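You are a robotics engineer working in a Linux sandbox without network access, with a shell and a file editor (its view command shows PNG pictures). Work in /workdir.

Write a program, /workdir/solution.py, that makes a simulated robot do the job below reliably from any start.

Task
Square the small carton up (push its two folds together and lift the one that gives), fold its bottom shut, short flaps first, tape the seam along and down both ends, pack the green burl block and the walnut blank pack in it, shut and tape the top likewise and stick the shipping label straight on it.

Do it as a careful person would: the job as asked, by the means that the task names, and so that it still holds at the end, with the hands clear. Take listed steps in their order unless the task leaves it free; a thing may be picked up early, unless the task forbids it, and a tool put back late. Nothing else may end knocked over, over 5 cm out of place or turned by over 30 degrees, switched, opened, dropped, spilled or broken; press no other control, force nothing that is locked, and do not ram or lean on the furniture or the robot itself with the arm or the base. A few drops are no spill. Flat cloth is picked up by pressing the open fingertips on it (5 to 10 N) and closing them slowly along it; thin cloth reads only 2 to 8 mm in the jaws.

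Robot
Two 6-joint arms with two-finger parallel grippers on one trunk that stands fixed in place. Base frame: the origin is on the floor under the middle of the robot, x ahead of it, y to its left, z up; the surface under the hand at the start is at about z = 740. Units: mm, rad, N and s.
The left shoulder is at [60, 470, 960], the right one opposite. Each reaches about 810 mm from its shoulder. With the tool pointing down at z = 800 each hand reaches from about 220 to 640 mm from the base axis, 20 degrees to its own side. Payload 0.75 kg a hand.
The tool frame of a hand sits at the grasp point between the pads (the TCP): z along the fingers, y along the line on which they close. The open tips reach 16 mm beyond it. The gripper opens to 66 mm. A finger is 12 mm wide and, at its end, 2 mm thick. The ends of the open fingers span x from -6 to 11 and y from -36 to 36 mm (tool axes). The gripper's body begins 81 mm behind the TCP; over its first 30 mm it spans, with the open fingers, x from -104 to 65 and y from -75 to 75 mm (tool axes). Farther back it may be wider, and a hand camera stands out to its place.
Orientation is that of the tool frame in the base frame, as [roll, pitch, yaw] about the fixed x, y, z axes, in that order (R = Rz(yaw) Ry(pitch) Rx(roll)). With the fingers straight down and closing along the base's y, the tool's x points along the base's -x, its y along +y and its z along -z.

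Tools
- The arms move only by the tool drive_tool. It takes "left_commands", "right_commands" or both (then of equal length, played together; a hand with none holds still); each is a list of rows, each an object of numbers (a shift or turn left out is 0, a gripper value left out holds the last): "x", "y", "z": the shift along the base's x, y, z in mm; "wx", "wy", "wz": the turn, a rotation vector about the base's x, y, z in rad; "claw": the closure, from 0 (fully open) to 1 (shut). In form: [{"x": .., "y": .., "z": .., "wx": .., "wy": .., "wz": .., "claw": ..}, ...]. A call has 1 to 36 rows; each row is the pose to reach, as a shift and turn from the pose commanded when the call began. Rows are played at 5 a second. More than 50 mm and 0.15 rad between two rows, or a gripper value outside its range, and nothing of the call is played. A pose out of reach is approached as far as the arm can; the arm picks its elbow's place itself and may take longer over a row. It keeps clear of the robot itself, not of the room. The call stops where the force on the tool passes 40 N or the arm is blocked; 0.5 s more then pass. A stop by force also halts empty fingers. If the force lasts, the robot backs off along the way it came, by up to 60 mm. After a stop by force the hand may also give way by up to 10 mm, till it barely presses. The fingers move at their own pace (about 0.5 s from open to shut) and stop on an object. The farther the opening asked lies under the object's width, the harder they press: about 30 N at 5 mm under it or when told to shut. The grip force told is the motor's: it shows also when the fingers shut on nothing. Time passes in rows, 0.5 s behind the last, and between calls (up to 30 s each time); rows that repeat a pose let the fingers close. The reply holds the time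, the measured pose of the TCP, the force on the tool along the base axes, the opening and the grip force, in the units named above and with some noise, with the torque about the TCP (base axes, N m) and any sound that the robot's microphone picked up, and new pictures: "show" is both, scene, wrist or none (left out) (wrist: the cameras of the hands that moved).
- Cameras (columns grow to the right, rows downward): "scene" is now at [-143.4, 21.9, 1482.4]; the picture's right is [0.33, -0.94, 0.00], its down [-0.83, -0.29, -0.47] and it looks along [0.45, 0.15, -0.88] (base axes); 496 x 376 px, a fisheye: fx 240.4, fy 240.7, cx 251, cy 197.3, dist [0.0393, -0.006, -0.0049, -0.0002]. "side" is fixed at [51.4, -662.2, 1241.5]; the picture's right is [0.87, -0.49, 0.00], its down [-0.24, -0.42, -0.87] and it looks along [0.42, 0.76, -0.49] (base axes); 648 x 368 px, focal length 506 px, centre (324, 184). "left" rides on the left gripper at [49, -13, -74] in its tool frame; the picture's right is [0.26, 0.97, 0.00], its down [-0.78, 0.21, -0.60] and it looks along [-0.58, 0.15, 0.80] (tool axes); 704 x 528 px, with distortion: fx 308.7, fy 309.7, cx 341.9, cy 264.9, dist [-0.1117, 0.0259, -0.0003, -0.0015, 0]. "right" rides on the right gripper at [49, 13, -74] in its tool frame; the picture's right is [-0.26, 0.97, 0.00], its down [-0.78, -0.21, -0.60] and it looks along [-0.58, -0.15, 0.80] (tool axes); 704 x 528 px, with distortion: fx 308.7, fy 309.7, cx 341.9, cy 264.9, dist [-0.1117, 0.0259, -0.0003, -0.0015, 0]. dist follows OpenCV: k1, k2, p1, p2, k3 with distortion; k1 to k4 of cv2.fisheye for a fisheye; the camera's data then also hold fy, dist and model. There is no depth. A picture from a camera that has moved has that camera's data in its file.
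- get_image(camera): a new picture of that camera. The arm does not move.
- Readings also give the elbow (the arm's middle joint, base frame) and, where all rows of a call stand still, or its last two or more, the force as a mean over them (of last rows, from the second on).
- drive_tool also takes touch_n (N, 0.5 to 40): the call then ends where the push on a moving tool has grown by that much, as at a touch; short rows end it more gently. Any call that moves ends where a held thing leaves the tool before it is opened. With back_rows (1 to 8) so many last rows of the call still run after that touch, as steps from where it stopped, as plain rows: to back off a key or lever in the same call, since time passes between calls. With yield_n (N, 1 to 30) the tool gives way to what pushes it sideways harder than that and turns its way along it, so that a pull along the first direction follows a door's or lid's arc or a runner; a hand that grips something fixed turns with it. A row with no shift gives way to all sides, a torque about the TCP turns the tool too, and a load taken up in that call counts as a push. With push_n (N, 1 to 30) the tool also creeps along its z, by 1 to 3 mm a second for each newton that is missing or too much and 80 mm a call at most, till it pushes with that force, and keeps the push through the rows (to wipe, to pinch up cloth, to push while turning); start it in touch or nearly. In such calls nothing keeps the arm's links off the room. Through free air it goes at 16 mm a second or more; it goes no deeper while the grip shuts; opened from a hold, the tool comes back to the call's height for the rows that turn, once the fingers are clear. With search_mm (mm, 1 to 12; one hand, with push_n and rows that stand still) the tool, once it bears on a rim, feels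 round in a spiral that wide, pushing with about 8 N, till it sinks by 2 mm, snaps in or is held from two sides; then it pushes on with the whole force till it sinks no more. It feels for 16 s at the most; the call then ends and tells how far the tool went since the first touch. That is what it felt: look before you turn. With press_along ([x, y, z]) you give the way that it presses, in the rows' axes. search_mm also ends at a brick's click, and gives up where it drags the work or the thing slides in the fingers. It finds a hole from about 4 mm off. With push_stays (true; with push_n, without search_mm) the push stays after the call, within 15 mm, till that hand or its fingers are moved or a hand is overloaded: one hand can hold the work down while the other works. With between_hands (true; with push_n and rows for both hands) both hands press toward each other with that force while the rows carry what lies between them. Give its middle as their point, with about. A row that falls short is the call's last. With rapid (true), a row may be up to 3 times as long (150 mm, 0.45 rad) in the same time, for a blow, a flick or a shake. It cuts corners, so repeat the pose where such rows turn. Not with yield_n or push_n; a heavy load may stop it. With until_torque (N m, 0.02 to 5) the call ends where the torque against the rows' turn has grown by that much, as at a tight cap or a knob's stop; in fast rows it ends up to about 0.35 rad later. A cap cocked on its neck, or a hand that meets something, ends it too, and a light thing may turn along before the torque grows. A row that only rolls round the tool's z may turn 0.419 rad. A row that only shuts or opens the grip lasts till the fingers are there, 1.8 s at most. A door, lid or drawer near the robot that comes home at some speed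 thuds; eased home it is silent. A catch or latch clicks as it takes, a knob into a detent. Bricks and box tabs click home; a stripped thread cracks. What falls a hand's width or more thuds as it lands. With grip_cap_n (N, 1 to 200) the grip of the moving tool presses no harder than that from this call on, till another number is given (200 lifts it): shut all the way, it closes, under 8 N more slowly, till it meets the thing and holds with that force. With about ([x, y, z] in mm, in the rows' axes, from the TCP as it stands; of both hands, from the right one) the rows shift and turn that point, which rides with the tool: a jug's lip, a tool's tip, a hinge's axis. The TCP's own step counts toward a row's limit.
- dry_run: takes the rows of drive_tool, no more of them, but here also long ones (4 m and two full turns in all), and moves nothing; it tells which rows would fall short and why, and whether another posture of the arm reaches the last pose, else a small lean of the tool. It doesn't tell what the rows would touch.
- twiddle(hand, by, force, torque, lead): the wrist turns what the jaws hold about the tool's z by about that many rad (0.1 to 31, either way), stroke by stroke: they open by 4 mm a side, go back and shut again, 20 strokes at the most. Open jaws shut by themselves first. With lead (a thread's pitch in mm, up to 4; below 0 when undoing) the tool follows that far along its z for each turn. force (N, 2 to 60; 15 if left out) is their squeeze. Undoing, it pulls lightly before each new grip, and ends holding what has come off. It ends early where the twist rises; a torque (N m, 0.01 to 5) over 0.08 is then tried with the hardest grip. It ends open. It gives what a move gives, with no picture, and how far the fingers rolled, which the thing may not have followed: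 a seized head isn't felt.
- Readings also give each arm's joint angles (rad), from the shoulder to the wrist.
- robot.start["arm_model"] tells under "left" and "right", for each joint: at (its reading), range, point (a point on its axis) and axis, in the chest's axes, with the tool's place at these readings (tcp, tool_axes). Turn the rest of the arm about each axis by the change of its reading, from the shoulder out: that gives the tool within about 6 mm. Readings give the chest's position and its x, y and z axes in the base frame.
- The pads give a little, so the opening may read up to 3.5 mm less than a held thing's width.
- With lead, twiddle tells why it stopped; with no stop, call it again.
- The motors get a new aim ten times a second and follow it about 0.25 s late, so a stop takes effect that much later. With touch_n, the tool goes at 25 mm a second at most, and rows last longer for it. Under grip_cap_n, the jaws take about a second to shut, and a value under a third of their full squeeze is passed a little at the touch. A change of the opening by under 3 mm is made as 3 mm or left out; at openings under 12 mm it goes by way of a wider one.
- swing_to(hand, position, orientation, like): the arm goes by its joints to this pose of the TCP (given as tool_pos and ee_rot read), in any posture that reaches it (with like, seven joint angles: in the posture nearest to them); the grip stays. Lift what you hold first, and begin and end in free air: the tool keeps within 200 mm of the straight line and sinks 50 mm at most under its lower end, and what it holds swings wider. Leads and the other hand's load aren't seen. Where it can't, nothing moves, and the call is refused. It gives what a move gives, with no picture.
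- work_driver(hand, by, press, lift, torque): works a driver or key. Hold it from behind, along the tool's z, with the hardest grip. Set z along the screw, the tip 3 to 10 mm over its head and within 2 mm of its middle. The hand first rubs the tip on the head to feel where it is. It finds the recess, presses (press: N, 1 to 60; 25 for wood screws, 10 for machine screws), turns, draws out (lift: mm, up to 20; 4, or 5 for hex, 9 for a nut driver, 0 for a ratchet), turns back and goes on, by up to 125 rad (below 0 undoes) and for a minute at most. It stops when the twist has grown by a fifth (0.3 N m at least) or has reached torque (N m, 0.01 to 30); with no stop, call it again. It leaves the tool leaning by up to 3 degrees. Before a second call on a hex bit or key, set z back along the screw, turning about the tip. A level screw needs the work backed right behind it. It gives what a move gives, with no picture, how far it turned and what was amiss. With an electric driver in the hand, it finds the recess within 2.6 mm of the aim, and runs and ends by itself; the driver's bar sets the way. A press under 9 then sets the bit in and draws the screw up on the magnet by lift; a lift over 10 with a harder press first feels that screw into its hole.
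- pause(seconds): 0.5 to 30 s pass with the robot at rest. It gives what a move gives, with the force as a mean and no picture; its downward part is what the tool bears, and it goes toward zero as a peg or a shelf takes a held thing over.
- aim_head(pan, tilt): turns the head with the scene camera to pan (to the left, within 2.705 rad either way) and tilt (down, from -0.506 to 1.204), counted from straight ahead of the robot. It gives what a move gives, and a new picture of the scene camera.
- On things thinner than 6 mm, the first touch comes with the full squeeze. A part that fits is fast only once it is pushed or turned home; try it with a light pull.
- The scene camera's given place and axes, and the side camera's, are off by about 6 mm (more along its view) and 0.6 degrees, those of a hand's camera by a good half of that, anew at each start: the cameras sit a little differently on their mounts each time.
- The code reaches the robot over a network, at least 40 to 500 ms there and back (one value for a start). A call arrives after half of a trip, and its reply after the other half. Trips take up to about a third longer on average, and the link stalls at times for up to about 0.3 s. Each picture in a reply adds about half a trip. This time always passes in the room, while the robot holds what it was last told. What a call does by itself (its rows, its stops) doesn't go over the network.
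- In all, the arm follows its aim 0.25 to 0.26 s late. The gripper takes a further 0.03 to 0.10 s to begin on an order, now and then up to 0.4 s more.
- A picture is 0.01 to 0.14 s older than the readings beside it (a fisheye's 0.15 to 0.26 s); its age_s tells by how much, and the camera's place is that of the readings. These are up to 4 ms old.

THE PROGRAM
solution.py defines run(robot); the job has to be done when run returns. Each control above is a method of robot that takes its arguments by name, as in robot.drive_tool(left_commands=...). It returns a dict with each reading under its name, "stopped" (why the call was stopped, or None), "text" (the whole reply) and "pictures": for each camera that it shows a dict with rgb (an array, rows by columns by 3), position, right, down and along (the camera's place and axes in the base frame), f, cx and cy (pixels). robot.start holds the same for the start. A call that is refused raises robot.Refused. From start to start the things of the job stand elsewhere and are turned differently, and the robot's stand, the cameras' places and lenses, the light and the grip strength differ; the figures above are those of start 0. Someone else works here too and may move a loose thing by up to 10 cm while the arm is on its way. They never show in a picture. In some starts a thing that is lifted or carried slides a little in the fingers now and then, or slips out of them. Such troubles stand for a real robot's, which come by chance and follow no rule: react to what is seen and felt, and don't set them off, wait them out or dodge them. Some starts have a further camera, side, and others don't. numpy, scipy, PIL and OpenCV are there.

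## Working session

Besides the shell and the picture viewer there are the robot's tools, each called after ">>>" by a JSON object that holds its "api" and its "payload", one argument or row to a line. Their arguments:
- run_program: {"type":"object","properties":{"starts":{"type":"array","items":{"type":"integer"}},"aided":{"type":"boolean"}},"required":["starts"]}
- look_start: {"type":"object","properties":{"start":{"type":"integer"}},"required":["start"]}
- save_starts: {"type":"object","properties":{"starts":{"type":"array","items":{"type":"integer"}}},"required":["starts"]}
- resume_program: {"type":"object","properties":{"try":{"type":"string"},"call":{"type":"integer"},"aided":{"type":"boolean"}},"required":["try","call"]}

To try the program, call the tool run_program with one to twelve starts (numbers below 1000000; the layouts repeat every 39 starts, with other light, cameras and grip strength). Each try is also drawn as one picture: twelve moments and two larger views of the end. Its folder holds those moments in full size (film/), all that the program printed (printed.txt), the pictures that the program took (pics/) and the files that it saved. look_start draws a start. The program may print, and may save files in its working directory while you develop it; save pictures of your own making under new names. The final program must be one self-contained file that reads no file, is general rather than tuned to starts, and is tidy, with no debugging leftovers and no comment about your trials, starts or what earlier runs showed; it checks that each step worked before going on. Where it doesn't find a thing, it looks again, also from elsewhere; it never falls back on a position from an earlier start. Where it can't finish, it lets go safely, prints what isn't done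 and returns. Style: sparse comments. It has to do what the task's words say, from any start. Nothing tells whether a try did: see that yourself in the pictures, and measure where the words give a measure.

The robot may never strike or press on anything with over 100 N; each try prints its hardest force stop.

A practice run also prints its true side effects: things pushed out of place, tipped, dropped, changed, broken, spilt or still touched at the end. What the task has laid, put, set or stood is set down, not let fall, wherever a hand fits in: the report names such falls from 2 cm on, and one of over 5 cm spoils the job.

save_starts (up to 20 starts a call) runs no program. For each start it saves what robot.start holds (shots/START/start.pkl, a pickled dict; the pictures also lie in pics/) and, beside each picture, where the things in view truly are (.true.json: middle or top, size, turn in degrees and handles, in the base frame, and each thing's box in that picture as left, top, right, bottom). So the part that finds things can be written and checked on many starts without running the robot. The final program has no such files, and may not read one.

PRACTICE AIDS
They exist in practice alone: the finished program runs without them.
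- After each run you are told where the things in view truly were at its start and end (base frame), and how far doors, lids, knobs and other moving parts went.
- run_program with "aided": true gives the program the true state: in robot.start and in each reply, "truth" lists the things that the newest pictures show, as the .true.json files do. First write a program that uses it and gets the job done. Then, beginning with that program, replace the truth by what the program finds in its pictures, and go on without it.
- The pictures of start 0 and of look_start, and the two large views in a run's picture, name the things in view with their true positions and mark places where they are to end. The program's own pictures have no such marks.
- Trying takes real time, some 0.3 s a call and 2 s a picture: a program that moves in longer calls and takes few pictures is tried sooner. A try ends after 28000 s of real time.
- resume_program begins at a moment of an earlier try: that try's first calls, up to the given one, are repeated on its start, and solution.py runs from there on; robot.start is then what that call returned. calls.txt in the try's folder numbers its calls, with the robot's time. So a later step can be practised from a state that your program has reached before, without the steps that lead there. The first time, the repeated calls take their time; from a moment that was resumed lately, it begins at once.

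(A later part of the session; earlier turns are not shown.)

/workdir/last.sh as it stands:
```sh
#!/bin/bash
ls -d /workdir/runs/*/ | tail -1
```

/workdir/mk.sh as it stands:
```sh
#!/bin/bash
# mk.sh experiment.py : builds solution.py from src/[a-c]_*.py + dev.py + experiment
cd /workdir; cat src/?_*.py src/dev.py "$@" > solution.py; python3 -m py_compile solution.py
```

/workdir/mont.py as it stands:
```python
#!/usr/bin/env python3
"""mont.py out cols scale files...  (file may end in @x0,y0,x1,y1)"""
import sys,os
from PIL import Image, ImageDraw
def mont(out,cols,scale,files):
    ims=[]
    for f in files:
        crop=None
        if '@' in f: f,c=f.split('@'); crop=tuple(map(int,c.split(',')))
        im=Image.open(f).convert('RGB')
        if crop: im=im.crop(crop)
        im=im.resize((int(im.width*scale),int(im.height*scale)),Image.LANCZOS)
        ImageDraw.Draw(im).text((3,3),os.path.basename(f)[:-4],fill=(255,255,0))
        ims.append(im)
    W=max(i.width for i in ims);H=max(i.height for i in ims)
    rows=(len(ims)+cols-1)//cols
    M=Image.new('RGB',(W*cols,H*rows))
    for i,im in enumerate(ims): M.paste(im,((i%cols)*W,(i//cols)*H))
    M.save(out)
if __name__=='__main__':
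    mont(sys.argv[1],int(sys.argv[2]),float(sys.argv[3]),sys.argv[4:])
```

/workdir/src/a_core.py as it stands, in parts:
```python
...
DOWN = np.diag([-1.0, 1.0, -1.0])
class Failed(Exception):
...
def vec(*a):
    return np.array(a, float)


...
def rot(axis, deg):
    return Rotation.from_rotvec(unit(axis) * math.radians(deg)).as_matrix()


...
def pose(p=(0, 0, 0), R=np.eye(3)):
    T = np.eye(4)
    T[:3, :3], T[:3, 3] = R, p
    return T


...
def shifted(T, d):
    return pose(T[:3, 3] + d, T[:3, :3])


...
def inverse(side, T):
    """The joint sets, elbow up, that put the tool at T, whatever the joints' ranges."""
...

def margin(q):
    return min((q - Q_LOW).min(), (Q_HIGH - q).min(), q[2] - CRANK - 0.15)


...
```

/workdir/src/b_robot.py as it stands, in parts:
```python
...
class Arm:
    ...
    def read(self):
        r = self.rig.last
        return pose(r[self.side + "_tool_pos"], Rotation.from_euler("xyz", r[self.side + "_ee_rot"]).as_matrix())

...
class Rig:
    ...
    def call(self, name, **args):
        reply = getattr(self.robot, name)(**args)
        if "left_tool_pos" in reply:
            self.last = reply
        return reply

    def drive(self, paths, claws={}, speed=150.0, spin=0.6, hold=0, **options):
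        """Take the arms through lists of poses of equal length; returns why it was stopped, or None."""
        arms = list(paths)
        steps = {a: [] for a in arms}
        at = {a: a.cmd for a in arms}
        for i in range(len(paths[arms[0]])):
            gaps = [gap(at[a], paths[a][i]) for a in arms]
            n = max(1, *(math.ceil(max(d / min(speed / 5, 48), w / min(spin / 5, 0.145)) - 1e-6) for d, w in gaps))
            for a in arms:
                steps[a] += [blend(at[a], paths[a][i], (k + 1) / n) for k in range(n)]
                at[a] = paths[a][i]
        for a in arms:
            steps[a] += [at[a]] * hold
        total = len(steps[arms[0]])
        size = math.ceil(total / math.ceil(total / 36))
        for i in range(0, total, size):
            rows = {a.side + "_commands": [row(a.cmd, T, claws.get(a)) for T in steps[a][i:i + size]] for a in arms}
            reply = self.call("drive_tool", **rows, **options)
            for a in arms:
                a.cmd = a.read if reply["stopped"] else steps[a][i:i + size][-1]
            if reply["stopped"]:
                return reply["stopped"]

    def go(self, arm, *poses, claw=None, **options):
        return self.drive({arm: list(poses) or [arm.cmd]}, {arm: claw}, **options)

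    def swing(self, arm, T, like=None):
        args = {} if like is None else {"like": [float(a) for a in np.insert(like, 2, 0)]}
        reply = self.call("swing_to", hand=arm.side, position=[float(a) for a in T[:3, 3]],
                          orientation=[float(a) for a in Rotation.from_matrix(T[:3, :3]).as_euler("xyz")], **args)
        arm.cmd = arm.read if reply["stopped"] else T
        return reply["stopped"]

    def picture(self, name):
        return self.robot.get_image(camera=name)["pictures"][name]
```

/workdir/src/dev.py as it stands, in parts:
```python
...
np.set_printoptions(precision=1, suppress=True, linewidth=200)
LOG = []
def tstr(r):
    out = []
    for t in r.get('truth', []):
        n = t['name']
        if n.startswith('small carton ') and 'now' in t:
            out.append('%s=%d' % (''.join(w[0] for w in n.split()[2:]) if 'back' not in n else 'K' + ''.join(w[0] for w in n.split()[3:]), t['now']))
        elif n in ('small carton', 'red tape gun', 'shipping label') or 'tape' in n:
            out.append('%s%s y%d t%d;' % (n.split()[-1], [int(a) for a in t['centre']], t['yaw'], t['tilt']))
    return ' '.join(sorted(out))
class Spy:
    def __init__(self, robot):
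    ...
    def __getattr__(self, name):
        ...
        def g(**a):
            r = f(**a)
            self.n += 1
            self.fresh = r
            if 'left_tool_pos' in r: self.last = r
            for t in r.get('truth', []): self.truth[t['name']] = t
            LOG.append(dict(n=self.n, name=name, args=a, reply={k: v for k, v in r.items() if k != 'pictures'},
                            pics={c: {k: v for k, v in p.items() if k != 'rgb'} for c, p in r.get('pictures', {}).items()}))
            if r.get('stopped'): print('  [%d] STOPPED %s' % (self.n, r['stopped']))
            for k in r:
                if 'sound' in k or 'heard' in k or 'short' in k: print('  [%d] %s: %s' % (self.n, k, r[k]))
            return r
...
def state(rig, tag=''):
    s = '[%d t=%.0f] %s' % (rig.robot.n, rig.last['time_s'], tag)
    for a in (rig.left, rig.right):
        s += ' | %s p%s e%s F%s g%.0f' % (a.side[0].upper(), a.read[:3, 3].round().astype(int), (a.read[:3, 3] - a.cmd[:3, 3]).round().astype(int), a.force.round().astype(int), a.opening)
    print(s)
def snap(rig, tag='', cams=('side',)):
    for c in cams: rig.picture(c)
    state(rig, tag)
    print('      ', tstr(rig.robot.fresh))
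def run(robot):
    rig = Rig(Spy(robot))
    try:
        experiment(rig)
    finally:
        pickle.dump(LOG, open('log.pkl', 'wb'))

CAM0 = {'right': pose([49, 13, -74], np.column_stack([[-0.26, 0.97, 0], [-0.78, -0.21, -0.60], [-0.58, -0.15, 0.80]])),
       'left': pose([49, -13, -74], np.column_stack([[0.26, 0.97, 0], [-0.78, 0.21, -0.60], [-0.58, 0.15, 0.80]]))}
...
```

```bash
cd /workdir; P=runs/008_start1/pics; head -14 runs/008_start1/printed.txt; python3 mont.py v/a.png 3 0.7 $(ls $P/*_right.png | tail -4) $(ls $P/*_left.png | tail -1) $(ls $P/*_side.png | tail -1)
```

```text
[5 t=9] down | L p[397  -6 768] e[2 4 3] F[1 1 1] g66 | R p[ 394 -386  778] e[-1  1  0] F[0 1 1] g66
       Kbf=0 Ktf=0 Kw=178 carton[395, -135, 742] y-90 t0; fbf=0 ftf=0 gun[429, -543, 769] y5 t0; label[505, 140, 815] y-90 t0; lbf=0 ltf=0 lw=2
  [6] STOPPED stopped in row 1 (left hand): the force on the tool changed by as much as was asked; the commanded pose now lies on the row's line, as far along as the tool got
[6 t=11] Ltouch | L p[397  -6 761] e[0 0 0] F[0 0 5] g66 | R p[ 395 -386  778] e[ 0  1 -1] F[1 0 1] g66
  [7] STOPPED stopped in row 1 (right hand): the force on the tool changed by as much as was asked; the commanded pose now lies on the row's line, as far along as the tool got
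[7 t=12] Rtouch | L p[398  -7 762] e[0 0 0] F[0 0 2] g66 | R p[ 396 -386  768] e[0 0 0] F[0 0 5] g65
[11 t=13] ready | L p[400 -12 765] e[3 3 3] F[-2  4  2] g66 | R p[ 396 -386  768] e[0 0 0] F[1 0 4] g65
       Kbf=0 Ktf=0 Kw=178 carton[395, -135, 742] y-90 t0; fbf=0 ftf=0 label[505, 140, 815] y-90 t0; lbf=0 ltf=0 lw=2 rbf=0 rtf=0 rw=2
[14 t=15] push | L p[400 -11 765] e[3 3 2] F[-2  6  2] g66 | R p[ 394 -372  769] e[ 0 -8 -4] F[ 1 -4  0] g66
       Kbf=0 Ktf=0 Kw=178 carton[395, -135, 742] y-90 t0; fbf=0 ftf=0 gun[429, -543, 769] y5 t0; label[505, 140, 815] y-90 t0; lbf=0 ltf=0 lw=2 rbf=0
[16 t=16] a5 | L p[400 -11 765] e[3 3 3] F[-2  4  1] g66 | R p[ 395 -372  772] e[ 0 -7 -5] F[ 2 -3 -3] g66
       Kbf=0 Ktf=0 Kw=178 carton[395, -135, 743] y-90 t1; fbf=0 ftf=0 gun[429, -543, 769] y5 t0; label[505, 140, 815] y-90 t0; lbf=0 ltf=0 lw=2 rbf=0
[18 t=18] a10 | L p[400 -11 765] e[3 4 2] F[-3  5  1] g66 | R p[ 395 -372  784] e[ 0 -8 -6] F[ 2 -3 -3] g66
       Kbf=0 Ktf=0 Kw=178 carton[394, -134, 746] y-90 t2; fbf=0 ftf=0 gun[429, -543, 769] y5 t0; label[505, 140, 815] y-90 t0; lbf=0 ltf=0 lw=2 rbf=0
```

View /workdir/v/a.png

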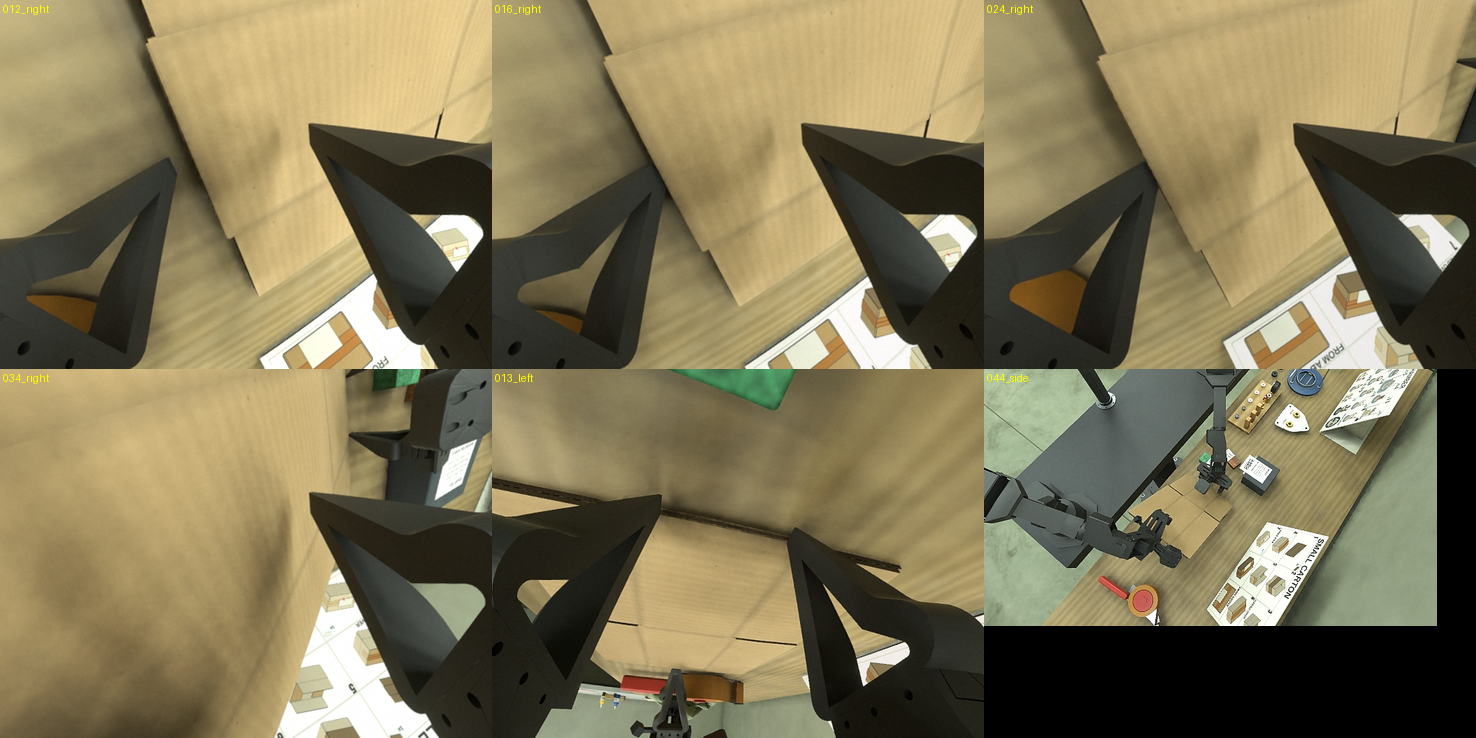

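```bash
cd /workdir; cat > ex/e4.py <<'E'
def experiment(rig):
    L, R = rig.left, rig.right
    rig.call('aim_head', pan=-0.3, tilt=0.95)
    first = True
    for tl, tr in [(0, 0), (12, 12), (20, 0), (0, 20), (30, 30)]:
        rig.picture('side')
        c = rig.robot.truth['small carton']['centre']
        x, y0 = c[0], c[1] + 110
        RL = rot(X, -tl) @ rot(Z, -90) @ DOWN
        RR = rot(X, tr) @ rot(Z, 90) @ DOWN
        def tp(y, z, Rm):
            return pose(vec(x, y, z) - Rm @ vec(0, 0, 16), Rm)
        if first:
            rig.swing(R, tp(y0 - 390, 840, RR))
            rig.go(L, tp(y0 + 20, 950, RL), tp(y0 + 20, 840, RL))
        first = False
        rig.drive({L: [tp(y0 + 20, 790, RL), tp(y0 + 20, 755, RL)], R: [tp(y0 - 390, 790, RR), tp(y0 - 390, 755, RR)]}, speed=80)
        rig.go(L, shifted(L.cmd, [0, 0, -25]), touch_n=3)
        rig.go(R, shifted(R.cmd, [0, 0, -25]), touch_n=3)
        print('== tilts', tl, tr)
        for k in range(5):
            d = 30 if k == 0 else 13
            if rig.drive({L: [shifted(L.cmd, [0, -d, 0])], R: [shifted(R.cmd, [0, d, 0])]}, speed=40): break
            snap(rig, 'k%d' % k)
            if rig.robot.truth['small carton left wall']['now'] > 4: return
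        rig.picture('left'); rig.picture('right')
        rig.drive({L: [tp(y0 + 20, 745, RL), tp(y0 + 20, 790, RL)], R: [tp(y0 - 390, 745, RR), tp(y0 - 390, 790, RR)]}, speed=80)
E
python3 - <<'E'
s=open('/workdir/src/dev.py').read()
s=s.replace("print('  [%d] STOPPED %s' % (self.n, r['stopped']))","print('  [%d] STOPPED %s' % (self.n, r['stopped'][:95]))")
s=s.replace("            out.append('%s=%d'","            if t['now'] not in (0, 178): out.append('%s=%d'")
s=s.replace("""    state(rig, tag)
    print('      ', tstr(rig.robot.fresh))""","""    state(rig, tag)
    now = tstr(rig.robot.fresh).replace(', ', ',').split(';')
    print('      ', tstr(rig.robot.fresh))""")
s=s.replace("""        elif n in ('small carton', 'red tape gun', 'shipping label') or 'tape' in n:
""","""        elif n in ('small carton', 'red tape gun', 'shipping label') or 'tape' in n:
            if n != 'small carton' and SEEN.get(n) == (t['centre'], t['yaw'], t['tilt']): continue
            SEEN[n] = (t['centre'], t['yaw'], t['tilt'])
""")
s=s.replace("LOG = []","LOG = []\nSEEN = {}")
s=s.replace("    now = tstr(rig.robot.fresh).replace(', ', ',').split(';')\n","")
s=s.replace("""    finally:
        pickle""","""    finally:
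        print('\\n' * 2500)
        pickle""")
open('/workdir/src/dev.py','w').write(s)
E
./mk.sh ex/e4.py
```

```text
(no output)
```

>>> {"api": "run_program", "payload": {
  "starts": [1],
  "aided": true
}}

```text
start 1: the program ran to its end; ended at 80 s after 83 calls; force stops 1, the hardest at 45 N; side effects: none; picture: runs/009_start1/film.png
truly, at the start (base frame, mm): small carton middle [395.0, -135.0, 742.0], turned -90.0 degrees; green burl block middle [335.0, 65.0, 757.0], turned -4.0 degrees; small carton inside top [350.0, -135.0, 818.0], turned -90.0 degrees; walnut blank pack middle [363.0, 146.0, 751.0], turned -14.0 degrees; shipping label middle [505.0, 140.0, 815.0], turned -90.0 degrees; label feeder middle [531.0, 140.0, 777.0], turned -90.0 degrees; maple pen blank middle [347.0, 315.0, 785.0], turned -90.0 degrees; small carton left bottom flap middle [310.0, -100.0, 748.0], turned to 0.0 degrees (shut 90.0, open 0.0); small carton front bottom flap middle [306.0, -135.0, 742.0], turned to 0.0 degrees (shut 90.0, open 0.0); maple pen blank middle [347.0, 360.0, 785.0], turned -90.0 degrees; small carton left wall middle [395.0, -100.0, 748.0], turned to 2.0 degrees (shut 90.0, open 0.0); blue sealing ring middle [281.0, 331.0, 767.0], turned -90.0 degrees; small carton back bottom flap middle [306.0, -285.0, 751.0], turned to 0.0 degrees (shut 90.0, open 0.0); small carton back wall middle [395.0, -285.0, 751.0], turned to 178.0 degrees (shut 90.0, open 0.0); small carton left top flap middle [480.0, -100.0, 748.0], turned to 0.0 degrees (shut 90.0, open 0.0); maple pen blank middle [347.0, 405.0, 785.0], turned -90.0 degrees
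truly, at the end (base frame, mm): green burl block middle [335.0, 171.0, 757.0], turned -11.0 degrees; small carton inside top [321.0, 39.0, 818.0], turned -103.0 degrees; walnut blank pack middle [368.0, 210.0, 751.0], turned -11.0 degrees; shipping label middle [509.0, 168.0, 815.0], turned -99.0 degrees; small carton left wall middle [372.0, 63.0, 748.0], turned to 2.0 degrees (shut 90.0, open 0.0); small carton left bottom flap middle [289.0, 82.0, 748.0], turned to 0.0 degrees (shut 90.0, open 0.0); small carton left top flap middle [455.0, 44.0, 748.0], turned to -0.0 degrees (shut 90.0, open 0.0); small carton front bottom flap middle [278.0, 49.0, 742.0], turned to 0.0 degrees (shut 90.0, open 0.0); small carton front top flap middle [451.0, 9.0, 742.0], turned to 0.0 degrees (shut 90.0, open 0.0); small carton right top flap middle [406.0, -171.0, 745.0], turned to 0.4 degrees (shut 90.0, open 0.0); label feeder middle [535.0, 164.0, 777.0], turned -99.0 degrees; small carton back top flap middle [417.0, -137.0, 751.0], turned to -0.1 degrees (shut 90.0, open 0.0); small carton right wall middle [323.0, -152.0, 744.0], turned to 2.0 degrees (shut 90.0, open 0.0); small carton back wall middle [331.0, -117.0, 751.0], turned to 178.0 degrees (shut 90.0, open 0.0); maple pen blank middle [347.0, 315.0, 785.0], turned -90.0 degrees; red tape gun middle [429.0, -543.0, 769.0], turned 5.0 degrees
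truly, parts that move: small carton left bottom flap turns from 90 (shut) to 0 (open) degrees: 0 at the start, 0 to 0 on the way, 0 at the end; small carton front bottom flap turns from 90 (shut) to 0 (open) degrees: 0 at the start, 0 to 0 on the way, 0 at the end; small carton left wall turns from 90 (shut) to 0 (open) degrees: 2 at the start, 2 to 2 on the way, 2 at the end; small carton back bottom flap turns from 90 (shut) to 0 (open) degrees: 0 at the start, 0 to 0 on the way, 0 at the end; small carton back wall turns from 90 (shut) to 0 (open) degrees: 178 at the start, 178 to 178 on the way, 178 at the end; small carton left top flap turns from 90 (shut) to 0 (open) degrees: 0 at the start, -0.3 to 0.4 on the way, -0 at the end; small carton back top flap turns from 90 (shut) to 0 (open) degrees: 0 at the start, -0.1 to 0 on the way, -0.1 at the end; small carton front top flap turns from 90 (shut) to 0 (open) degrees: 0 at the start, 0 to 0.5 on the way, 0 at the end
```

```bash
cd /workdir; cat > p.sh <<'E'
#!/bin/bash
grep -v '^\s*$' $(/workdir/last.sh)printed.txt | grep -v "force on the tool changed" | cut -c1-${1:-220}
E
chmod +x p.sh; ./p.sh
```

```text
== tilts 0 0
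[9 t=14] k0 | L p[397 -11 856] e[  2  24 110] F[-2  4 -1] g66 | R p[ 394 -388  758] e[-2 -4  1] F[-1 -2  1] g66
       carton[392, -124, 742] y-89 t0; gun[429, -543, 769] y5 t0; label[505, 140, 815] y-90 t0; lw=2
[11 t=15] k1 | L p[397 -20 856] e[  2  28 110] F[-3  2  0] g66 | R p[ 394 -375  759] e[-2 -4  1] F[-1 -1  2] g66
       carton[391, -111, 742] y-89 t0; lw=2
[13 t=16] k2 | L p[397 -20 856] e[  2  41 110] F[-1  2  0] g66 | R p[ 394 -369  759] e[ -2 -11   1] F[-2 -1  1] g66
       carton[391, -105, 742] y-89 t0; lw=2
[15 t=18] k3 | L p[396 -21 855] e[  1  53 109] F[0 1 1] g66 | R p[ 394 -362  759] e[ -1 -17   1] F[-2 -1  1] g66
       carton[391, -98, 742] y-89 t0; lw=2
[17 t=18] k4 | L p[396 -22 856] e[  1  65 110] F[0 0 1] g66 | R p[ 393 -356  759] e[ -2 -24   2] F[-2 -1  1] g66
       carton[391, -92, 742] y-89 t0; lw=2
== tilts 12 12
[26 t=28] k0 | L p[390  76 864] e[ -1  65 119] F[-4  3 -1] g66 | R p[ 392 -367  758] e[-2 -4  0] F[-3 -1  2] g66
       carton[391, -92, 742] y-89 t0; lw=2 rw=2
[28 t=30] k1 | L p[391  62 864] e[  0  64 118] F[-2  3 -1] g66 | R p[ 395 -359  758] e[ 0 -9  0] F[-2 -4  7] g66
       carton[391, -91, 742] y-89 t0; lw=2 rw=2
[30 t=31] k2 | L p[391  49 864] e[  0  64 118] F[-3  2  0] g66 | R p[ 396 -347  758] e[  1 -10   0] F[-3 -4  5] g66
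       carton[394, -79, 742] y-90 t0; lw=2 rw=2
[32 t=32] k3 | L p[391  36 864] e[  0  64 118] F[-3  3  0] g66 | R p[ 394 -329  759] e[ 0 -5  1] F[-2 -2  1] g66
       carton[396, -62, 742] y-90 t0; lw=2 rw=2
[34 t=34] k4 | L p[392  24 863] e[  0  65 117] F[-2  2  1] g66 | R p[ 394 -322  758] e[ -1 -10   0] F[-5 -7  6] g66
       carton[395, -54, 742] y-90 t0; lw=2 rw=2
== tilts 20 0
[43 t=44] k0 | L p[395 113 871] e[  0  61 126] F[-1  1  1] g66 | R p[ 395 -312  759] e[-1 -6  2] F[-2 -3  1] g66
       carton[393, -48, 742] y-90 t0; lw=2 rw=2
[45 t=45] k1 | L p[396 100 870] e[  1  61 125] F[-2  2  0] g66 | R p[ 395 -299  758] e[-1 -6  1] F[-2 -2  2] g66
       carton[391, -35, 742] y-89 t0; lw=2 rw=2
[47 t=46] k2 | L p[396  87 870] e[  1  61 125] F[-2  2  0] g66 | R p[ 396 -292  758] e[  0 -12   0] F[-5 -8  6] g66
       carton[391, -29, 742] y-89 t0; ltf=0 lw=2 rw=2
[49 t=47] k3 | L p[396  73 869] e[  0  61 124] F[-2  2  0] g66 | R p[ 396 -292  758] e[  0 -25   0] F[-10 -17  14] g66
       carton[392, -29, 743] y-89 t1; ftf=0 ltf=0 lw=2 rtf=0 rw=2
[51 t=49] k4 | L p[395  60 869] e[  0  61 124] F[-2  1  0] g66 | R p[ 396 -291  758] e[  0 -37   1] F[-14 -24  20] g66
       Ktf=0 carton[392, -28, 743] y-89 t1; ftf=0 label[505, 141, 815] y-90 t0; ltf=0 lw=2 rtf=0 rw=2
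== tilts 0 20
[60 t=59] k0 | L p[394 133 877] e[  2  61 131] F[-2  2  0] g66 | R p[ 393 -294  758] e[ -2 -15   0] F[ -8 -10   9] g65
       Ktf=0 carton[390, -26, 742] y-90 t0; ftf=0 lw=2 rw=2
[62 t=60] k1 | L p[395 119 876] e[  3  60 130] F[-2  3 -1] g66 | R p[ 393 -294  759] e[ -1 -28   0] F[-16 -24  20] g65
       Ktf=0 carton[390, -26, 742] y-90 t0; ftf=0 lw=2 rw=2
  [63] STOPPED stopped in row 2 (right hand): the force on the tool passed its limit at 45 N (the readings are
== tilts 30 30
[72 t=71] k0 | L p[397  82 800] e[0 3 1] F[-1  2  0] g66 | R p[ 394 -293  757] e[  1 -12   0] F[-3 -8  5] g66
       Ktf=0 carton[386, -20, 742] y-94 t0; ftf=0 ltf=0 lw=2 rtf=0 rw=2
[74 t=73] k1 | L p[398  69 800] e[1 4 1] F[-2  2  1] g66 | R p[ 401 -292  757] e[  9 -24   0] F[ -3 -14   7] g66
       Ktf=0 carton[382, -17, 742] y-95 t0; ftf=0 lw=2 rtf=0 rw=2
[76 t=74] k2 | L p[400  55 800] e[2 3 2] F[-3  2  0] g66 | R p[ 405 -288  757] e[ 13 -34   0] F[ -4 -18   8] g66
       Ktf=0 carton[379, -12, 742] y-97 t0; ftf=0 label[506, 144, 815] y-91 t0; ltf=0 lw=2 rtf=0 rw=2
[78 t=75] k3 | L p[399  43 799] e[1 4 0] F[-2  2  0] g66 | R p[ 404 -271  757] e[ 12 -30   0] F[ -5 -19  13] g66
       Ktf=0 carton[375, 7, 742] y-97 t0; label[508, 159, 815] y-97 t0; ltf=0 lw=2 rtf=0 rw=2
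[80 t=76] k4 | L p[398  30 799] e[0 4 0] F[-2  3  0] g66 | R p[ 409 -262  757] e[ 16 -33   0] F[ -4 -20  15] g66
       Ktf=0 carton[373, 17, 742] y-98 t0; label[509, 168, 815] y-99 t0; ltf=0 lw=2 rtf=0 rw=2
```

```bash
cd /workdir; python3 - <<'E'
import pickle,glob
L=pickle.load(open(sorted(glob.glob('runs/009*/log.pkl'))[0],'rb'))
for e in L[2:9]:
    t=e['reply']['text'].split('\n')
    print(e['n'],e['name'],[l for l in t if not any(l.startswith(k) for k in ('time_s','chest','head','right_','left_m','left_f','left_g','left_con'))])
print(L[62]['reply']['stopped'])
E
```

```text
3 swing_to ['left_tool_pos: [394.3, 137.0, 971.6]', 'left_ee_rot: [3.128, -0.016, 3.138]', 'left_joint angles: [0.784, 0.426, 0.0, 1.269, 0.002, 1.468, 0.778]', 'left_elbow: [185.9, 344.1, 1208.1]']
4 drive_tool ['left_tool_pos: [397.0, 16.0, 965.6]', 'left_ee_rot: [-3.114, -0.011, 1.787]', 'left_joint angles: [0.925, 0.993, 0.0, 0.267, 0.023, 1.902, -0.422]', 'left_elbow: [230.9, 242.9, 1074.1]', 'left hand out of reach, approached as far as the arm can: row 13 (row 13: the arm is stretched; short by 10.0 mm and 0.087 rad)', "left joints allow a turn about the tool's z of: [2.618, -3.491]"]
5 drive_tool ['left_tool_pos: [395.5, 17.9, 871.2]', 'left_ee_rot: [-3.106, -0.021, 1.785]', 'left_joint angles: [0.925, 0.895, 0.0, 0.777, 0.023, 1.503, -0.433]', 'left_elbow: [223.1, 253.0, 1100.9]', "left joints allow a turn about the tool's z of: [2.618, -3.491]", "right joints allow a turn about the tool's z of: [4.363, -1.571]"]
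6 drive_tool ['left_tool_pos: [395.5, 17.3, 853.8]', 'left_ee_rot: [-3.114, -0.009, 1.785]', 'left_joint angles: [0.925, 0.895, 0.0, 0.836, 0.023, 1.431, -0.435]', 'left_elbow: [223.1, 253.0, 1100.9]', "left joints allow a turn about the tool's z of: [2.618, -3.491]"]
7 drive_tool ['left_tool_pos: [395.5, 17.3, 853.5]', 'left_ee_rot: [-3.114, -0.009, 1.785]', 'left_joint angles: [0.925, 0.895, 0.0, 0.838, 0.023, 1.429, -0.435]', 'left_elbow: [223.1, 253.0, 1100.9]', "right joints allow a turn about the tool's z of: [4.363, -1.571]", "stopped in row 1 (right hand): the force on the tool changed by as much as was asked; the commanded pose now lies on the row's line, as far along as the tool got"]
8 drive_tool ['left_tool_pos: [397.2, -10.7, 856.3]', 'left_ee_rot: [-3.114, -0.007, 1.785]', 'left_joint angles: [0.951, 1.058, 0.0, 0.51, 0.023, 1.59, -0.405]', 'left_elbow: [229.0, 232.9, 1055.1]', "left joints allow a turn about the tool's z of: [2.618, -3.316]", "right joints allow a turn about the tool's z of: [4.363, -1.745]"]
9 get_image ['taken']
stopped in row 2 (right hand): the force on the tool passed its limit at 45 N (the readings are from after the stop); the commanded pose is now the measured one
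```

```bash
cd /workdir; python3 - <<'E'
s=open('/workdir/src/b_robot.py').read()
s=s.replace("""        total = len(steps[arms[0]])
""","""        total = len(steps[arms[0]])
        for a in arms:
            q = a.q
            for T in steps[a]:
                q = nearest(a.side, T, q)
                if q is None or margin(q) < -0.1:
                    raise Failed(f"the {a.side} hand can't reach {T[:3, 3].round()} {q}")
""")
s=s.replace("""                a.cmd = a.read if reply["stopped"] else steps[a][i:i + size][-1]
""","""                short = any(key.startswith(a.side + " hand") and "reach" in key for key in reply)
                if short:
                    print("SHORT", [(k, v) for k, v in reply.items() if "reach" in k])
                a.cmd = a.read if reply["stopped"] or short else steps[a][i:i + size][-1]
""")
open('/workdir/src/b_robot.py','w').write(s)
s=open('/workdir/src/a_core.py').read()
s=s.replace("def margin(q):",'''def nearest(side, T, q):
    """The joints that follow on from q when the tool goes to T."""
    sets = inverse(side, T)
    for p in sets:
        p[[3, 5]] = q[[3, 5]] + (p[[3, 5]] - q[[3, 5]] + math.pi) % (2 * math.pi) - math.pi
    return min(sets, key=lambda p: np.abs(p - q).sum()) if sets else None


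def margin(q):''')
open('/workdir/src/a_core.py','w').write(s)
s=open('ex/e4.py').read()
s=s.replace("[(0, 0), (12, 12), (20, 0), (0, 20), (30, 30)]","[(12, 0), (12, 12), (20, 20), (45, 45)]")
s=s.replace("rig.go(L, tp(y0 + 20, 950, RL), tp(y0 + 20, 840, RL))","rig.go(L, tp(y0 + 20, 870, RL))")
open('ex/e4.py','w').write(s)
E
./mk.sh ex/e4.py
```

```text
(no output)
```

>>> {"api": "run_program", "payload": {
  "starts": [1],
  "aided": true
}}

```text
start 1: the program crashed; ended at 28 s after 23 calls; force stops 1, the hardest at 40 N; side effects: ship carton is still touched; ship carton left is still touched; ship carton back is still touched; picture: runs/010_start1/film.png
truly, at the start (base frame, mm): small carton middle [395.0, -135.0, 742.0], turned -90.0 degrees; green burl block middle [335.0, 65.0, 757.0], turned -4.0 degrees; small carton inside top [350.0, -135.0, 818.0], turned -90.0 degrees; walnut blank pack middle [363.0, 146.0, 751.0], turned -14.0 degrees; shipping label middle [505.0, 140.0, 815.0], turned -90.0 degrees; label feeder middle [531.0, 140.0, 777.0], turned -90.0 degrees; maple pen blank middle [347.0, 315.0, 785.0], turned -90.0 degrees; small carton left bottom flap middle [310.0, -100.0, 748.0], turned to 0.0 degrees (shut 90.0, open 0.0); small carton front bottom flap middle [306.0, -135.0, 742.0], turned to 0.0 degrees (shut 90.0, open 0.0); maple pen blank middle [347.0, 360.0, 785.0], turned -90.0 degrees; small carton left wall middle [395.0, -100.0, 748.0], turned to 2.0 degrees (shut 90.0, open 0.0); blue sealing ring middle [281.0, 331.0, 767.0], turned -90.0 degrees; small carton back bottom flap middle [306.0, -285.0, 751.0], turned to 0.0 degrees (shut 90.0, open 0.0); small carton back wall middle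 [395.0, -285.0, 751.0], turned to 178.0 degrees (shut 90.0, open 0.0); small carton left top flap middle [480.0, -100.0, 748.0], turned to 0.0 degrees (shut 90.0, open 0.0); maple pen blank middle [347.0, 405.0, 785.0], turned -90.0 degrees
truly, at the end (base frame, mm): small carton middle [419.0, -148.0, 742.0], turned -92.0 degrees; green burl block middle [335.0, 65.0, 757.0], turned -4.0 degrees; small carton inside top [374.0, -146.0, 818.0], turned -92.0 degrees; walnut blank pack middle [363.0, 146.0, 751.0], turned -14.0 degrees; shipping label middle [505.0, 140.0, 815.0], turned -90.0 degrees; small carton right wall middle [411.0, -333.0, 744.0], turned to 2.0 degrees (shut 90.0, open 0.0); small carton left wall middle [420.0, -113.0, 748.0], turned to 2.0 degrees (shut 90.0, open 0.0); small carton right top flap middle [496.0, -337.0, 744.0], turned to -0.0 degrees (shut 90.0, open 0.0); small carton left top flap middle [505.0, -117.0, 748.0], turned to 0.0 degrees (shut 90.0, open 0.0); small carton back wall middle [412.0, -298.0, 751.0], turned to 178.0 degrees (shut 90.0, open 0.0); small carton left bottom flap middle [335.0, -110.0, 748.0], turned to 0.0 degrees (shut 90.0, open 0.0); small carton right bottom flap middle [326.0, -329.0, 744.0], turned to -0.0 degrees (shut 90.0, open 0.0); red tape gun middle [429.0, -543.0, 769.0], turned 5.0 degrees; small carton back top flap middle [501.0, -302.0, 751.0], turned to 0.0 degrees (shut 90.0, open 0.0); small carton front top flap middle [507.0, -152.0, 742.0], turned to 0.0 degrees (shut 90.0, open 0.0); small carton back bottom flap middle [323.0, -294.0, 751.0], turned to 0.0 degrees (shut 90.0, open 0.0)
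truly, parts that move: small carton left bottom flap turns from 90 (shut) to 0 (open) degrees: 0 at the start, 0 to 0 on the way, 0 at the end; small carton front bottom flap turns from 90 (shut) to 0 (open) degrees: 0 at the start, 0 to 0 on the way, 0 at the end; small carton left wall turns from 90 (shut) to 0 (open) degrees: 2 at the start, 2 to 2 on the way, 2 at the end; small carton back bottom flap turns from 90 (shut) to 0 (open) degrees: 0 at the start, 0 to 0 on the way, 0 at the end; small carton back wall turns from 90 (shut) to 0 (open) degrees: 178 at the start, 178 to 178 on the way, 178 at the end; small carton left top flap turns from 90 (shut) to 0 (open) degrees: 0 at the start, 0 to 0 on the way, 0 at the end; small carton back top flap turns from 90 (shut) to 0 (open) degrees: 0 at the start, 0 to 0 on the way, 0 at the end; small carton front top flap turns from 90 (shut) to 0 (open) degrees: 0 at the start, 0 to 0 on the way, 0 at the end














































































































































































































































































































































































































































































































































































































































































































































































































































































































































































































































































































































































































































































































































































































































































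








































































































































































































































































































Traceback (most recent call last):
  File "solution.py", line 317, in run
    experiment(rig)
    ~~~~~~~~~~^^^^^
  File "solution.py", line 360, in experiment
    if rig.drive({L: [shifted(L.cmd, [0, -d, 0])], R: [shifted(R.cmd, [0, d, 0])]}, speed=40): break
       ~~~~~~~~~^^^^^^^^^^^^^^^^^^^^^^^^^^^^^^^^^^^^^^^^^^^^^^^^^^^^^^^^^^^^^^^^^^^^^^^^^^^^^
  File "solution.py", line 243, in drive
    raise Failed(f"the {a.side} hand can't reach {T[:3, 3].round()} {q}")
<run_path>.Failed: the left hand can't reach [411. -66. 762.] [ 1.   1.3  0.3  0.1  1.4 -0.6]
```

```bash
cd /workdir; ./p.sh
```

```text
== tilts 12 0
[9 t=14] k0 | L p[403 -16 762] e[ 7 13  1] F[-6 17  8] g66 | R p[ 394 -402  758] e[ -3 -19   1] F[ -4 -12   6] g66
       carton[397, -138, 742] y-90 t0; gun[429, -543, 769] y5 t0; label[505, 140, 815] y-90 t0; lw=2
[11 t=16] k1 | L p[411 -18 762] e[15 24  1] F[-10  25  12] g66 | R p[ 396 -404  758] e[ -1 -33   1] F[ -4 -20   9] g66
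       carton[404, -140, 742] y-91 t0; lw=2
  [12] STOPPED stopped in row 2 (left hand): the force on the tool passed its limit at 40 N (the readings are 
== tilts 12 12
[21 t=26] k0 | L p[421 -24 763] e[10 17  1] F[-7 18  8] g66 | R p[ 415 -414  758] e[  0 -22   0] F[ -3 -12   8] g66
       carton[409, -146, 742] y-91 t0; lw=2 rw=2
[23 t=28] k1 | L p[434 -25 763] e[23 28  1] F[-9 27 12] g66 | R p[ 416 -416  758] e[  2 -37   0] F[ -4 -22   9] g66
       carton[419, -148, 742] y-92 t0; lw=2 rw=2
Traceback (most recent call last):
  File "solution.py", line 317, in run
    experiment(rig)
    ~~~~~~~~~~^^^^^
  File "solution.py", line 360, in experiment
    if rig.drive({L: [shifted(L.cmd, [0, -d, 0])], R: [shifted(R.cmd, [0, d, 0])]}, speed=40): break
       ~~~~~~~~~^^^^^^^^^^^^^^^^^^^^^^^^^^^^^^^^^^^^^^^^^^^^^^^^^^^^^^^^^^^^^^^^^^^^^^^^^^^^^
  File "solution.py", line 243, in drive
    raise Failed(f"the {a.side} hand can't reach {T[:3, 3].round()} {q}")
<run_path>.Failed: the left hand can't reach [411. -66. 762.] [ 1.   1.3  0.3  0.1  1.4 -0.6]
```

```bash
cd /workdir; python3 - <<'E'
s=open('/workdir/src/dev.py').read()
s=s.replace("        print('\\n' * 2500)\n","")
s=s.replace("LOG = []\n","""LOG = []
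import builtins
_OUT = []
def print(*a):
    _OUT.append(' '.join(str(x) for x in a))
""")
s=s.replace("""    try:
        experiment(rig)
    finally:
""","""    try:
        experiment(rig)
    except Exception:
        import traceback
        print(traceback.format_exc()[-700:])
    finally:
        open('out.txt', 'w').write('\\n'.join(_OUT) + '\\n')
""")
open('/workdir/src/dev.py','w').write(s)
E
sed -i 's/printed.txt/out.txt/' p.sh
cat >> src/dev.py <<'E'
def flat_frame(rig):
    t = rig.robot.truth['small carton']
    return pose([t['centre'][0], t['centre'][1], 740], rot(Z, t['yaw'] + 90))
E
cat > ex/e5.py <<'E'
def experiment(rig):
    L, R = rig.left, rig.right
    rig.call('aim_head', pan=-0.1, tilt=0.95)
    first = True
    for mode, tl, tr, gl, gr in [('side', 17, 17, 66, 66), ('side', 30, 5, 66, 66), ('poke', 40, 40, 0, 9), ('poke', 40, 40, 0, 5)]:
        rig.picture('scene')
        C = flat_frame(rig)
        if mode == 'side':
            RL = rot(X, -tl) @ rot(Z, -90) @ DOWN
            RR = rot(X, tr) @ rot(Z, 90) @ DOWN
            ol = orr = vec(0, 0, 16)
        else:
            RL = rot(X, -tl) @ DOWN
            RR = rot(X, tr) @ DOWN
            ol, orr = vec(0, gl / 2 + 2, 16), vec(0, -gr / 2 - 2, 16)
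        def lp(y, z): return C @ pose(vec(0, y, z) - RL @ ol, RL)
        def rp(y, z): return C @ pose(vec(0, y, z) - RR @ orr, RR)
        rig.drive({L: [lp(130, 110)], R: [rp(-285, 110)]}, {L: 1 - gl / 66, R: 1 - gr / 66})
        rig.drive({L: [lp(130, 14)], R: [rp(-285, 14)]}, speed=80)
        rig.go(L, shifted(L.cmd, [0, 0, -25]), touch_n=3)
        rig.go(R, shifted(R.cmd, [0, 0, -25]), touch_n=3)
        print('== ', mode, tl, tr, gl, gr)
        ey = C[:3, 1]
        rig.drive({L: [shifted(L.cmd, -ey * 22)], R: [shifted(R.cmd, ey * 27)]}, speed=40)
        snap(rig, 'touch', ('left', 'right'))
        rig.drive({L: [shifted(L.cmd, -ey * 20)], R: [shifted(R.cmd, ey * 28)]}, speed=40)
        snap(rig, 'push', ('scene',))
        rig.go(R, shifted(R.cmd, Z * 30), speed=20)
        snap(rig, 'liftR', ('scene',))
        if rig.robot.truth['small carton left wall']['now'] > 4: return
        rig.go(R, shifted(R.cmd, -Z * 30), speed=40)
        rig.go(L, shifted(L.cmd, Z * 30), speed=20)
        snap(rig, 'liftL', ('scene',))
        if rig.robot.truth['small carton left wall']['now'] > 4: return
        rig.go(L, shifted(L.cmd, -Z * 30), speed=40)
        rig.drive({L: [lp(130, 3), lp(130, 60)], R: [rp(-285, 3), rp(-285, 60)]}, speed=80)
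E
./mk.sh ex/e5.py
```

```text
(no output)
```

>>> {"api": "run_program", "payload": {
  "starts": [20],
  "aided": true
}}

```text
start 20: the program ran to its end; ended at 81 s after 69 calls; force stops 1, the hardest at 42 N; side effects: none; picture: runs/011_start20/film.png
truly, at the start (base frame, mm): small carton middle [322.0, -3.0, 742.0], turned -88.0 degrees; green burl block middle [311.0, 202.0, 757.0], turned 121.0 degrees; small carton inside top [277.0, -4.0, 818.0], turned -88.0 degrees; walnut blank pack middle [335.0, 360.0, 751.0], turned 14.0 degrees; shipping label middle [522.0, 292.0, 815.0], turned -86.0 degrees; maple pen blank middle [347.0, 465.0, 785.0], turned -90.0 degrees; label feeder middle [548.0, 294.0, 777.0], turned -86.0 degrees; small carton back wall middle [326.0, -152.0, 751.0], turned to 178.0 degrees (shut 90.0, open 0.0); small carton left wall middle [320.0, 32.0, 748.0], turned to 2.0 degrees (shut 90.0, open 0.0); small carton front top flap middle [410.0, 0.0, 742.0], turned to 0.0 degrees (shut 90.0, open 0.0); small carton left top flap middle [405.0, 35.0, 748.0], turned to 0.0 degrees (shut 90.0, open 0.0); small carton back top flap middle [415.0, -150.0, 751.0], turned to 0.0 degrees (shut 90.0, open 0.0); maple pen blank middle [347.0, 510.0, 785.0], turned -90.0 degrees; blue sealing ring middle [281.0, 481.0, 767.0], turned -90.0 degrees; small carton front bottom flap middle [233.0, -5.0, 742.0], turned to 0.0 degrees (shut 90.0, open 0.0); small carton left bottom flap middle [236.0, 30.0, 748.0], turned to 0.0 degrees (shut 90.0, open 0.0)
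truly, at the end (base frame, mm): small carton middle [353.0, 84.0, 742.0], turned -93.0 degrees; green burl block middle [310.0, 255.0, 757.0], turned 142.0 degrees; small carton inside top [308.0, 86.0, 818.0], turned -93.0 degrees; walnut blank pack middle [335.0, 360.0, 751.0], turned 14.0 degrees; shipping label middle [522.0, 292.0, 815.0], turned -86.0 degrees; small carton left wall middle [354.0, 119.0, 748.0], turned to 2.0 degrees (shut 90.0, open 0.0); small carton left bottom flap middle [270.0, 123.0, 748.0], turned to 0.1 degrees (shut 90.0, open 0.0); small carton front bottom flap middle [264.0, 88.0, 742.0], turned to 0.1 degrees (shut 90.0, open 0.0); small carton left top flap middle [439.0, 114.0, 748.0], turned to 0.0 degrees (shut 90.0, open 0.0); small carton right wall middle [343.0, -101.0, 744.0], turned to 2.0 degrees (shut 90.0, open 0.0); small carton front top flap middle [441.0, 79.0, 742.0], turned to 0.0 degrees (shut 90.0, open 0.0); small carton right bottom flap middle [258.0, -97.0, 744.0], turned to 0.0 degrees (shut 90.0, open 0.0); small carton back wall middle [345.0, -66.0, 751.0], turned to 178.0 degrees (shut 90.0, open 0.0); red tape gun middle [460.0, -364.0, 769.0], turned 19.0 degrees; small carton back top flap middle [434.0, -71.0, 751.0], turned to 0.1 degrees (shut 90.0, open 0.0); small carton back bottom flap middle [256.0, -62.0, 751.0], turned to 0.1 degrees (shut 90.0, open 0.0)
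truly, parts that move: small carton back wall turns from 90 (shut) to 0 (open) degrees: 178 at the start, 177.6 to 178 on the way, 178 at the end; small carton left wall turns from 90 (shut) to 0 (open) degrees: 2 at the start, 2 to 2.4 on the way, 2 at the end; small carton front top flap turns from 90 (shut) to 0 (open) degrees: 0 at the start, 0 to 0.1 on the way, 0 at the end; small carton left top flap turns from 90 (shut) to 0 (open) degrees: 0 at the start, 0 to 0 on the way, 0 at the end; small carton back top flap turns from 90 (shut) to 0 (open) degrees: 0 at the start, 0 to 0.1 on the way, 0.1 at the end; small carton front bottom flap turns from 90 (shut) to 0 (open) degrees: 0 at the start, 0 to 0.2 on the way, 0.1 at the end; small carton left bottom flap turns from 90 (shut) to 0 (open) degrees: 0 at the start, 0 to 0.1 on the way, 0.1 at the end; small carton back bottom flap turns from 90 (shut) to 0 (open) degrees: 0 at the start, 0 to 0.1 on the way, 0.1 at the end
```

```bash
cd /workdir; ./p.sh
```

```text
==  side 17 17 66 66
[9 t=12] touch | L p[319 116 764] e[-1  4  1] F[-2  3  1] g66 | R p[ 332 -272  760] e[-2 -6  1] F[-4 -5  7] g66
       carton[322, -3, 742] y-88 t0; label[522, 292, 815] y-86 t0; lw=2 rw=2
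[11 t=13] push | L p[325 114 763] e[ 4 22  0] F[-10  25  20] g65 | R p[ 336 -268  760] e[  3 -31   1] F[-13 -28  26] g64
       carton[326, -2, 742] y-88 t0; lw=2 rw=2
[13 t=15] liftR | L p[327 113 763] e[ 6 21  1] F[-7 22 16] g65 | R p[ 335 -268  776] e[  2 -30 -13] F[  1 -17  -2] g66
       carton[328, -2, 746] y-89 t2; lw=2 rw=2
  [14] STOPPED stopped in row 4 (right hand): the force on the tool passed its limit at 42 N (the readings are
[16 t=19] liftL | L p[326 116 786] e[ 6 24 -7] F[ 0 -2 -3] g66 | R p[ 339 -269  760] e[0 0 0] F[-5 -3  8] g65
       carton[330, -2, 742] y-88 t0; lw=2 rw=2
==  side 30 5 66 66
[26 t=30] touch | L p[333 136 764] e[-1  4  1] F[-1  2  1] g66 | R p[ 344 -265  757] e[-2 -5  0] F[-2 -2  1] g66
       carton[329, 0, 742] y-88 t0; lw=2 rw=2
[28 t=32] push | L p[346 130 763] e[11 17  1] F[-4 16 12] g66 | R p[ 346 -257  758] e[  1 -25   0] F[ -8 -17  15] g65
       Kw=177 carton[334, 6, 743] y-88 t0; ftf=0 lw=2 rw=2
[30 t=34] liftR | L p[347 129 763] e[12 17  1] F[-1 12  9] g66 | R p[ 345 -257  775] e[  0 -25 -12] F[  1 -11  -3] g66
       Kw=177 carton[334, 5, 748] y-88 t2; ftf=0 lw=2 rw=2
[33 t=38] liftL | L p[340 129 778] e[  5  17 -15] F[ 0  7 -2] g66 | R p[ 350 -256  758] e[  5 -24   1] F[ -3 -14  10] g66
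       Kw=177 carton[335, 6, 751] y-87 t3; fbf=0 ftf=0 lw=2 rw=2
==  poke 40 40 0 9
[43 t=51] touch | L p[342 116 777] e[-1  2  1] F[-2  1  1] g0 | R p[ 336 -263  754] e[ 1 -5  0] F[-3 -4  4] g9
       carton[341, 18, 742] y-90 t0; fbf=0 ftf=0 lw=2 rbf=0 rw=2
[45 t=53] push | L p[342  98 777] e[-1  3  0] F[-1  2  1] g0 | R p[ 338 -239  754] e[ 3 -9  0] F[-4 -8  6] g9
       carton[343, 41, 742] y-91 t0; fbf=0 ftf=0 lw=2 rbf=0 rw=2
[47 t=55] liftR | L p[342  98 777] e[-1  3  0] F[-2  2  2] g0 | R p[ 338 -233  778] e[ 3 -3 -6] F[ 1 -1 -2] g9
       Kbf=0 Ktf=0 carton[343, 46, 742] y-91 t0; fbf=0 lw=2 rw=2
[50 t=59] liftL | L p[341  98 797] e[-2  4 -9] F[ 0 -1 -2] g0 | R p[ 337 -232  755] e[ 2 -2  1] F[-1  0  2] g9
       Kbf=0 Ktf=0 carton[343, 46, 745] y-91 t2; fbf=0 lw=2 rw=2
==  poke 40 40 0 5
[60 t=70] touch | L p[351 154 785] e[-1  2  2] F[-2  1  1] g0 | R p[ 345 -230  753] e[  6 -11   0] F[-3 -8  9] g4
       Kbf=0 Ktf=0 carton[343, 50, 742] y-90 t0; fbf=0 gun[460, -364, 769] y19 t0; lbf=0 lw=2 rw=2
[62 t=71] push | L p[352 134 784] e[-1  2  1] F[-2  1  1] g0 | R p[ 347 -205  753] e[  8 -13   1] F[ -7 -15  18] g4
       Kbf=0 Ktf=0 carton[350, 75, 742] y-91 t0; fbf=0 lbf=0 lw=2 rw=2
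[64 t=74] liftR | L p[352 134 784] e[0 2 1] F[-2  2  1] g0 | R p[ 345 -193  778] e[ 5 -1 -5] F[ 3  1 -2] g4
       Kbf=0 Ktf=0 carton[353, 83, 742] y-93 t0; fbf=0 lbf=0 lw=2 rw=2
[67 t=77] liftL | L p[352 135 805] e[-1  3 -8] F[ 0  0 -1] g0 | R p[ 343 -194  756] e[ 3 -2  4] F[-2 -2  4] g4
       Kbf=0 Ktf=0 carton[353, 84, 746] y-93 t2; fbf=0 lbf=0 lw=2 rw=2
```

```bash
cd /workdir; python3 - <<'E'
import pickle,glob
for run in ('008','011'):
  L=pickle.load(open(sorted(glob.glob(f'runs/{run}*/log.pkl'))[0],'rb'))
  print([(e['n'],[t['now'] for t in e['reply']['truth'] if t['name']=='small carton left wall']) for e in L if e['name']=='get_image' and e['n']<40])
E
sed -i "s/out.append('%s=%d' %/out.append('%s=%.1f' %/" src/dev.py
P=runs/011_start20/pics; python3 mont.py v/a.png 2 1.2 $(ls $P/*_left.png | sed -n '2p;4p'| sed 's/$/@0,0,704,400/') $(ls $P/*_right.png | sed -n '2p;4p' | sed 's/$/@0,0,704,400/')
```

```text
[(5, [2.0]), (9, [2.0]), (10, [2.0]), (11, [2.0]), (13, [2.0]), (14, [2.0]), (16, [2.0]), (18, [2.0]), (20, [2.0]), (21, [2.0]), (23, [2.0]), (25, [2.1]), (27, [2.1]), (29, [2.1]), (30, [2.1]), (32, [2.1]), (34, [2.1]), (36, [2.1]), (38, [2.1])]
[(2, [2.0]), (8, [2.0]), (9, [2.0]), (11, [2.0]), (13, [2.0]), (16, [2.0]), (19, [2.0]), (25, [2.0]), (26, [2.0]), (28, [2.3]), (30, [2.4]), (33, [2.1]), (36, [2.0])]
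```

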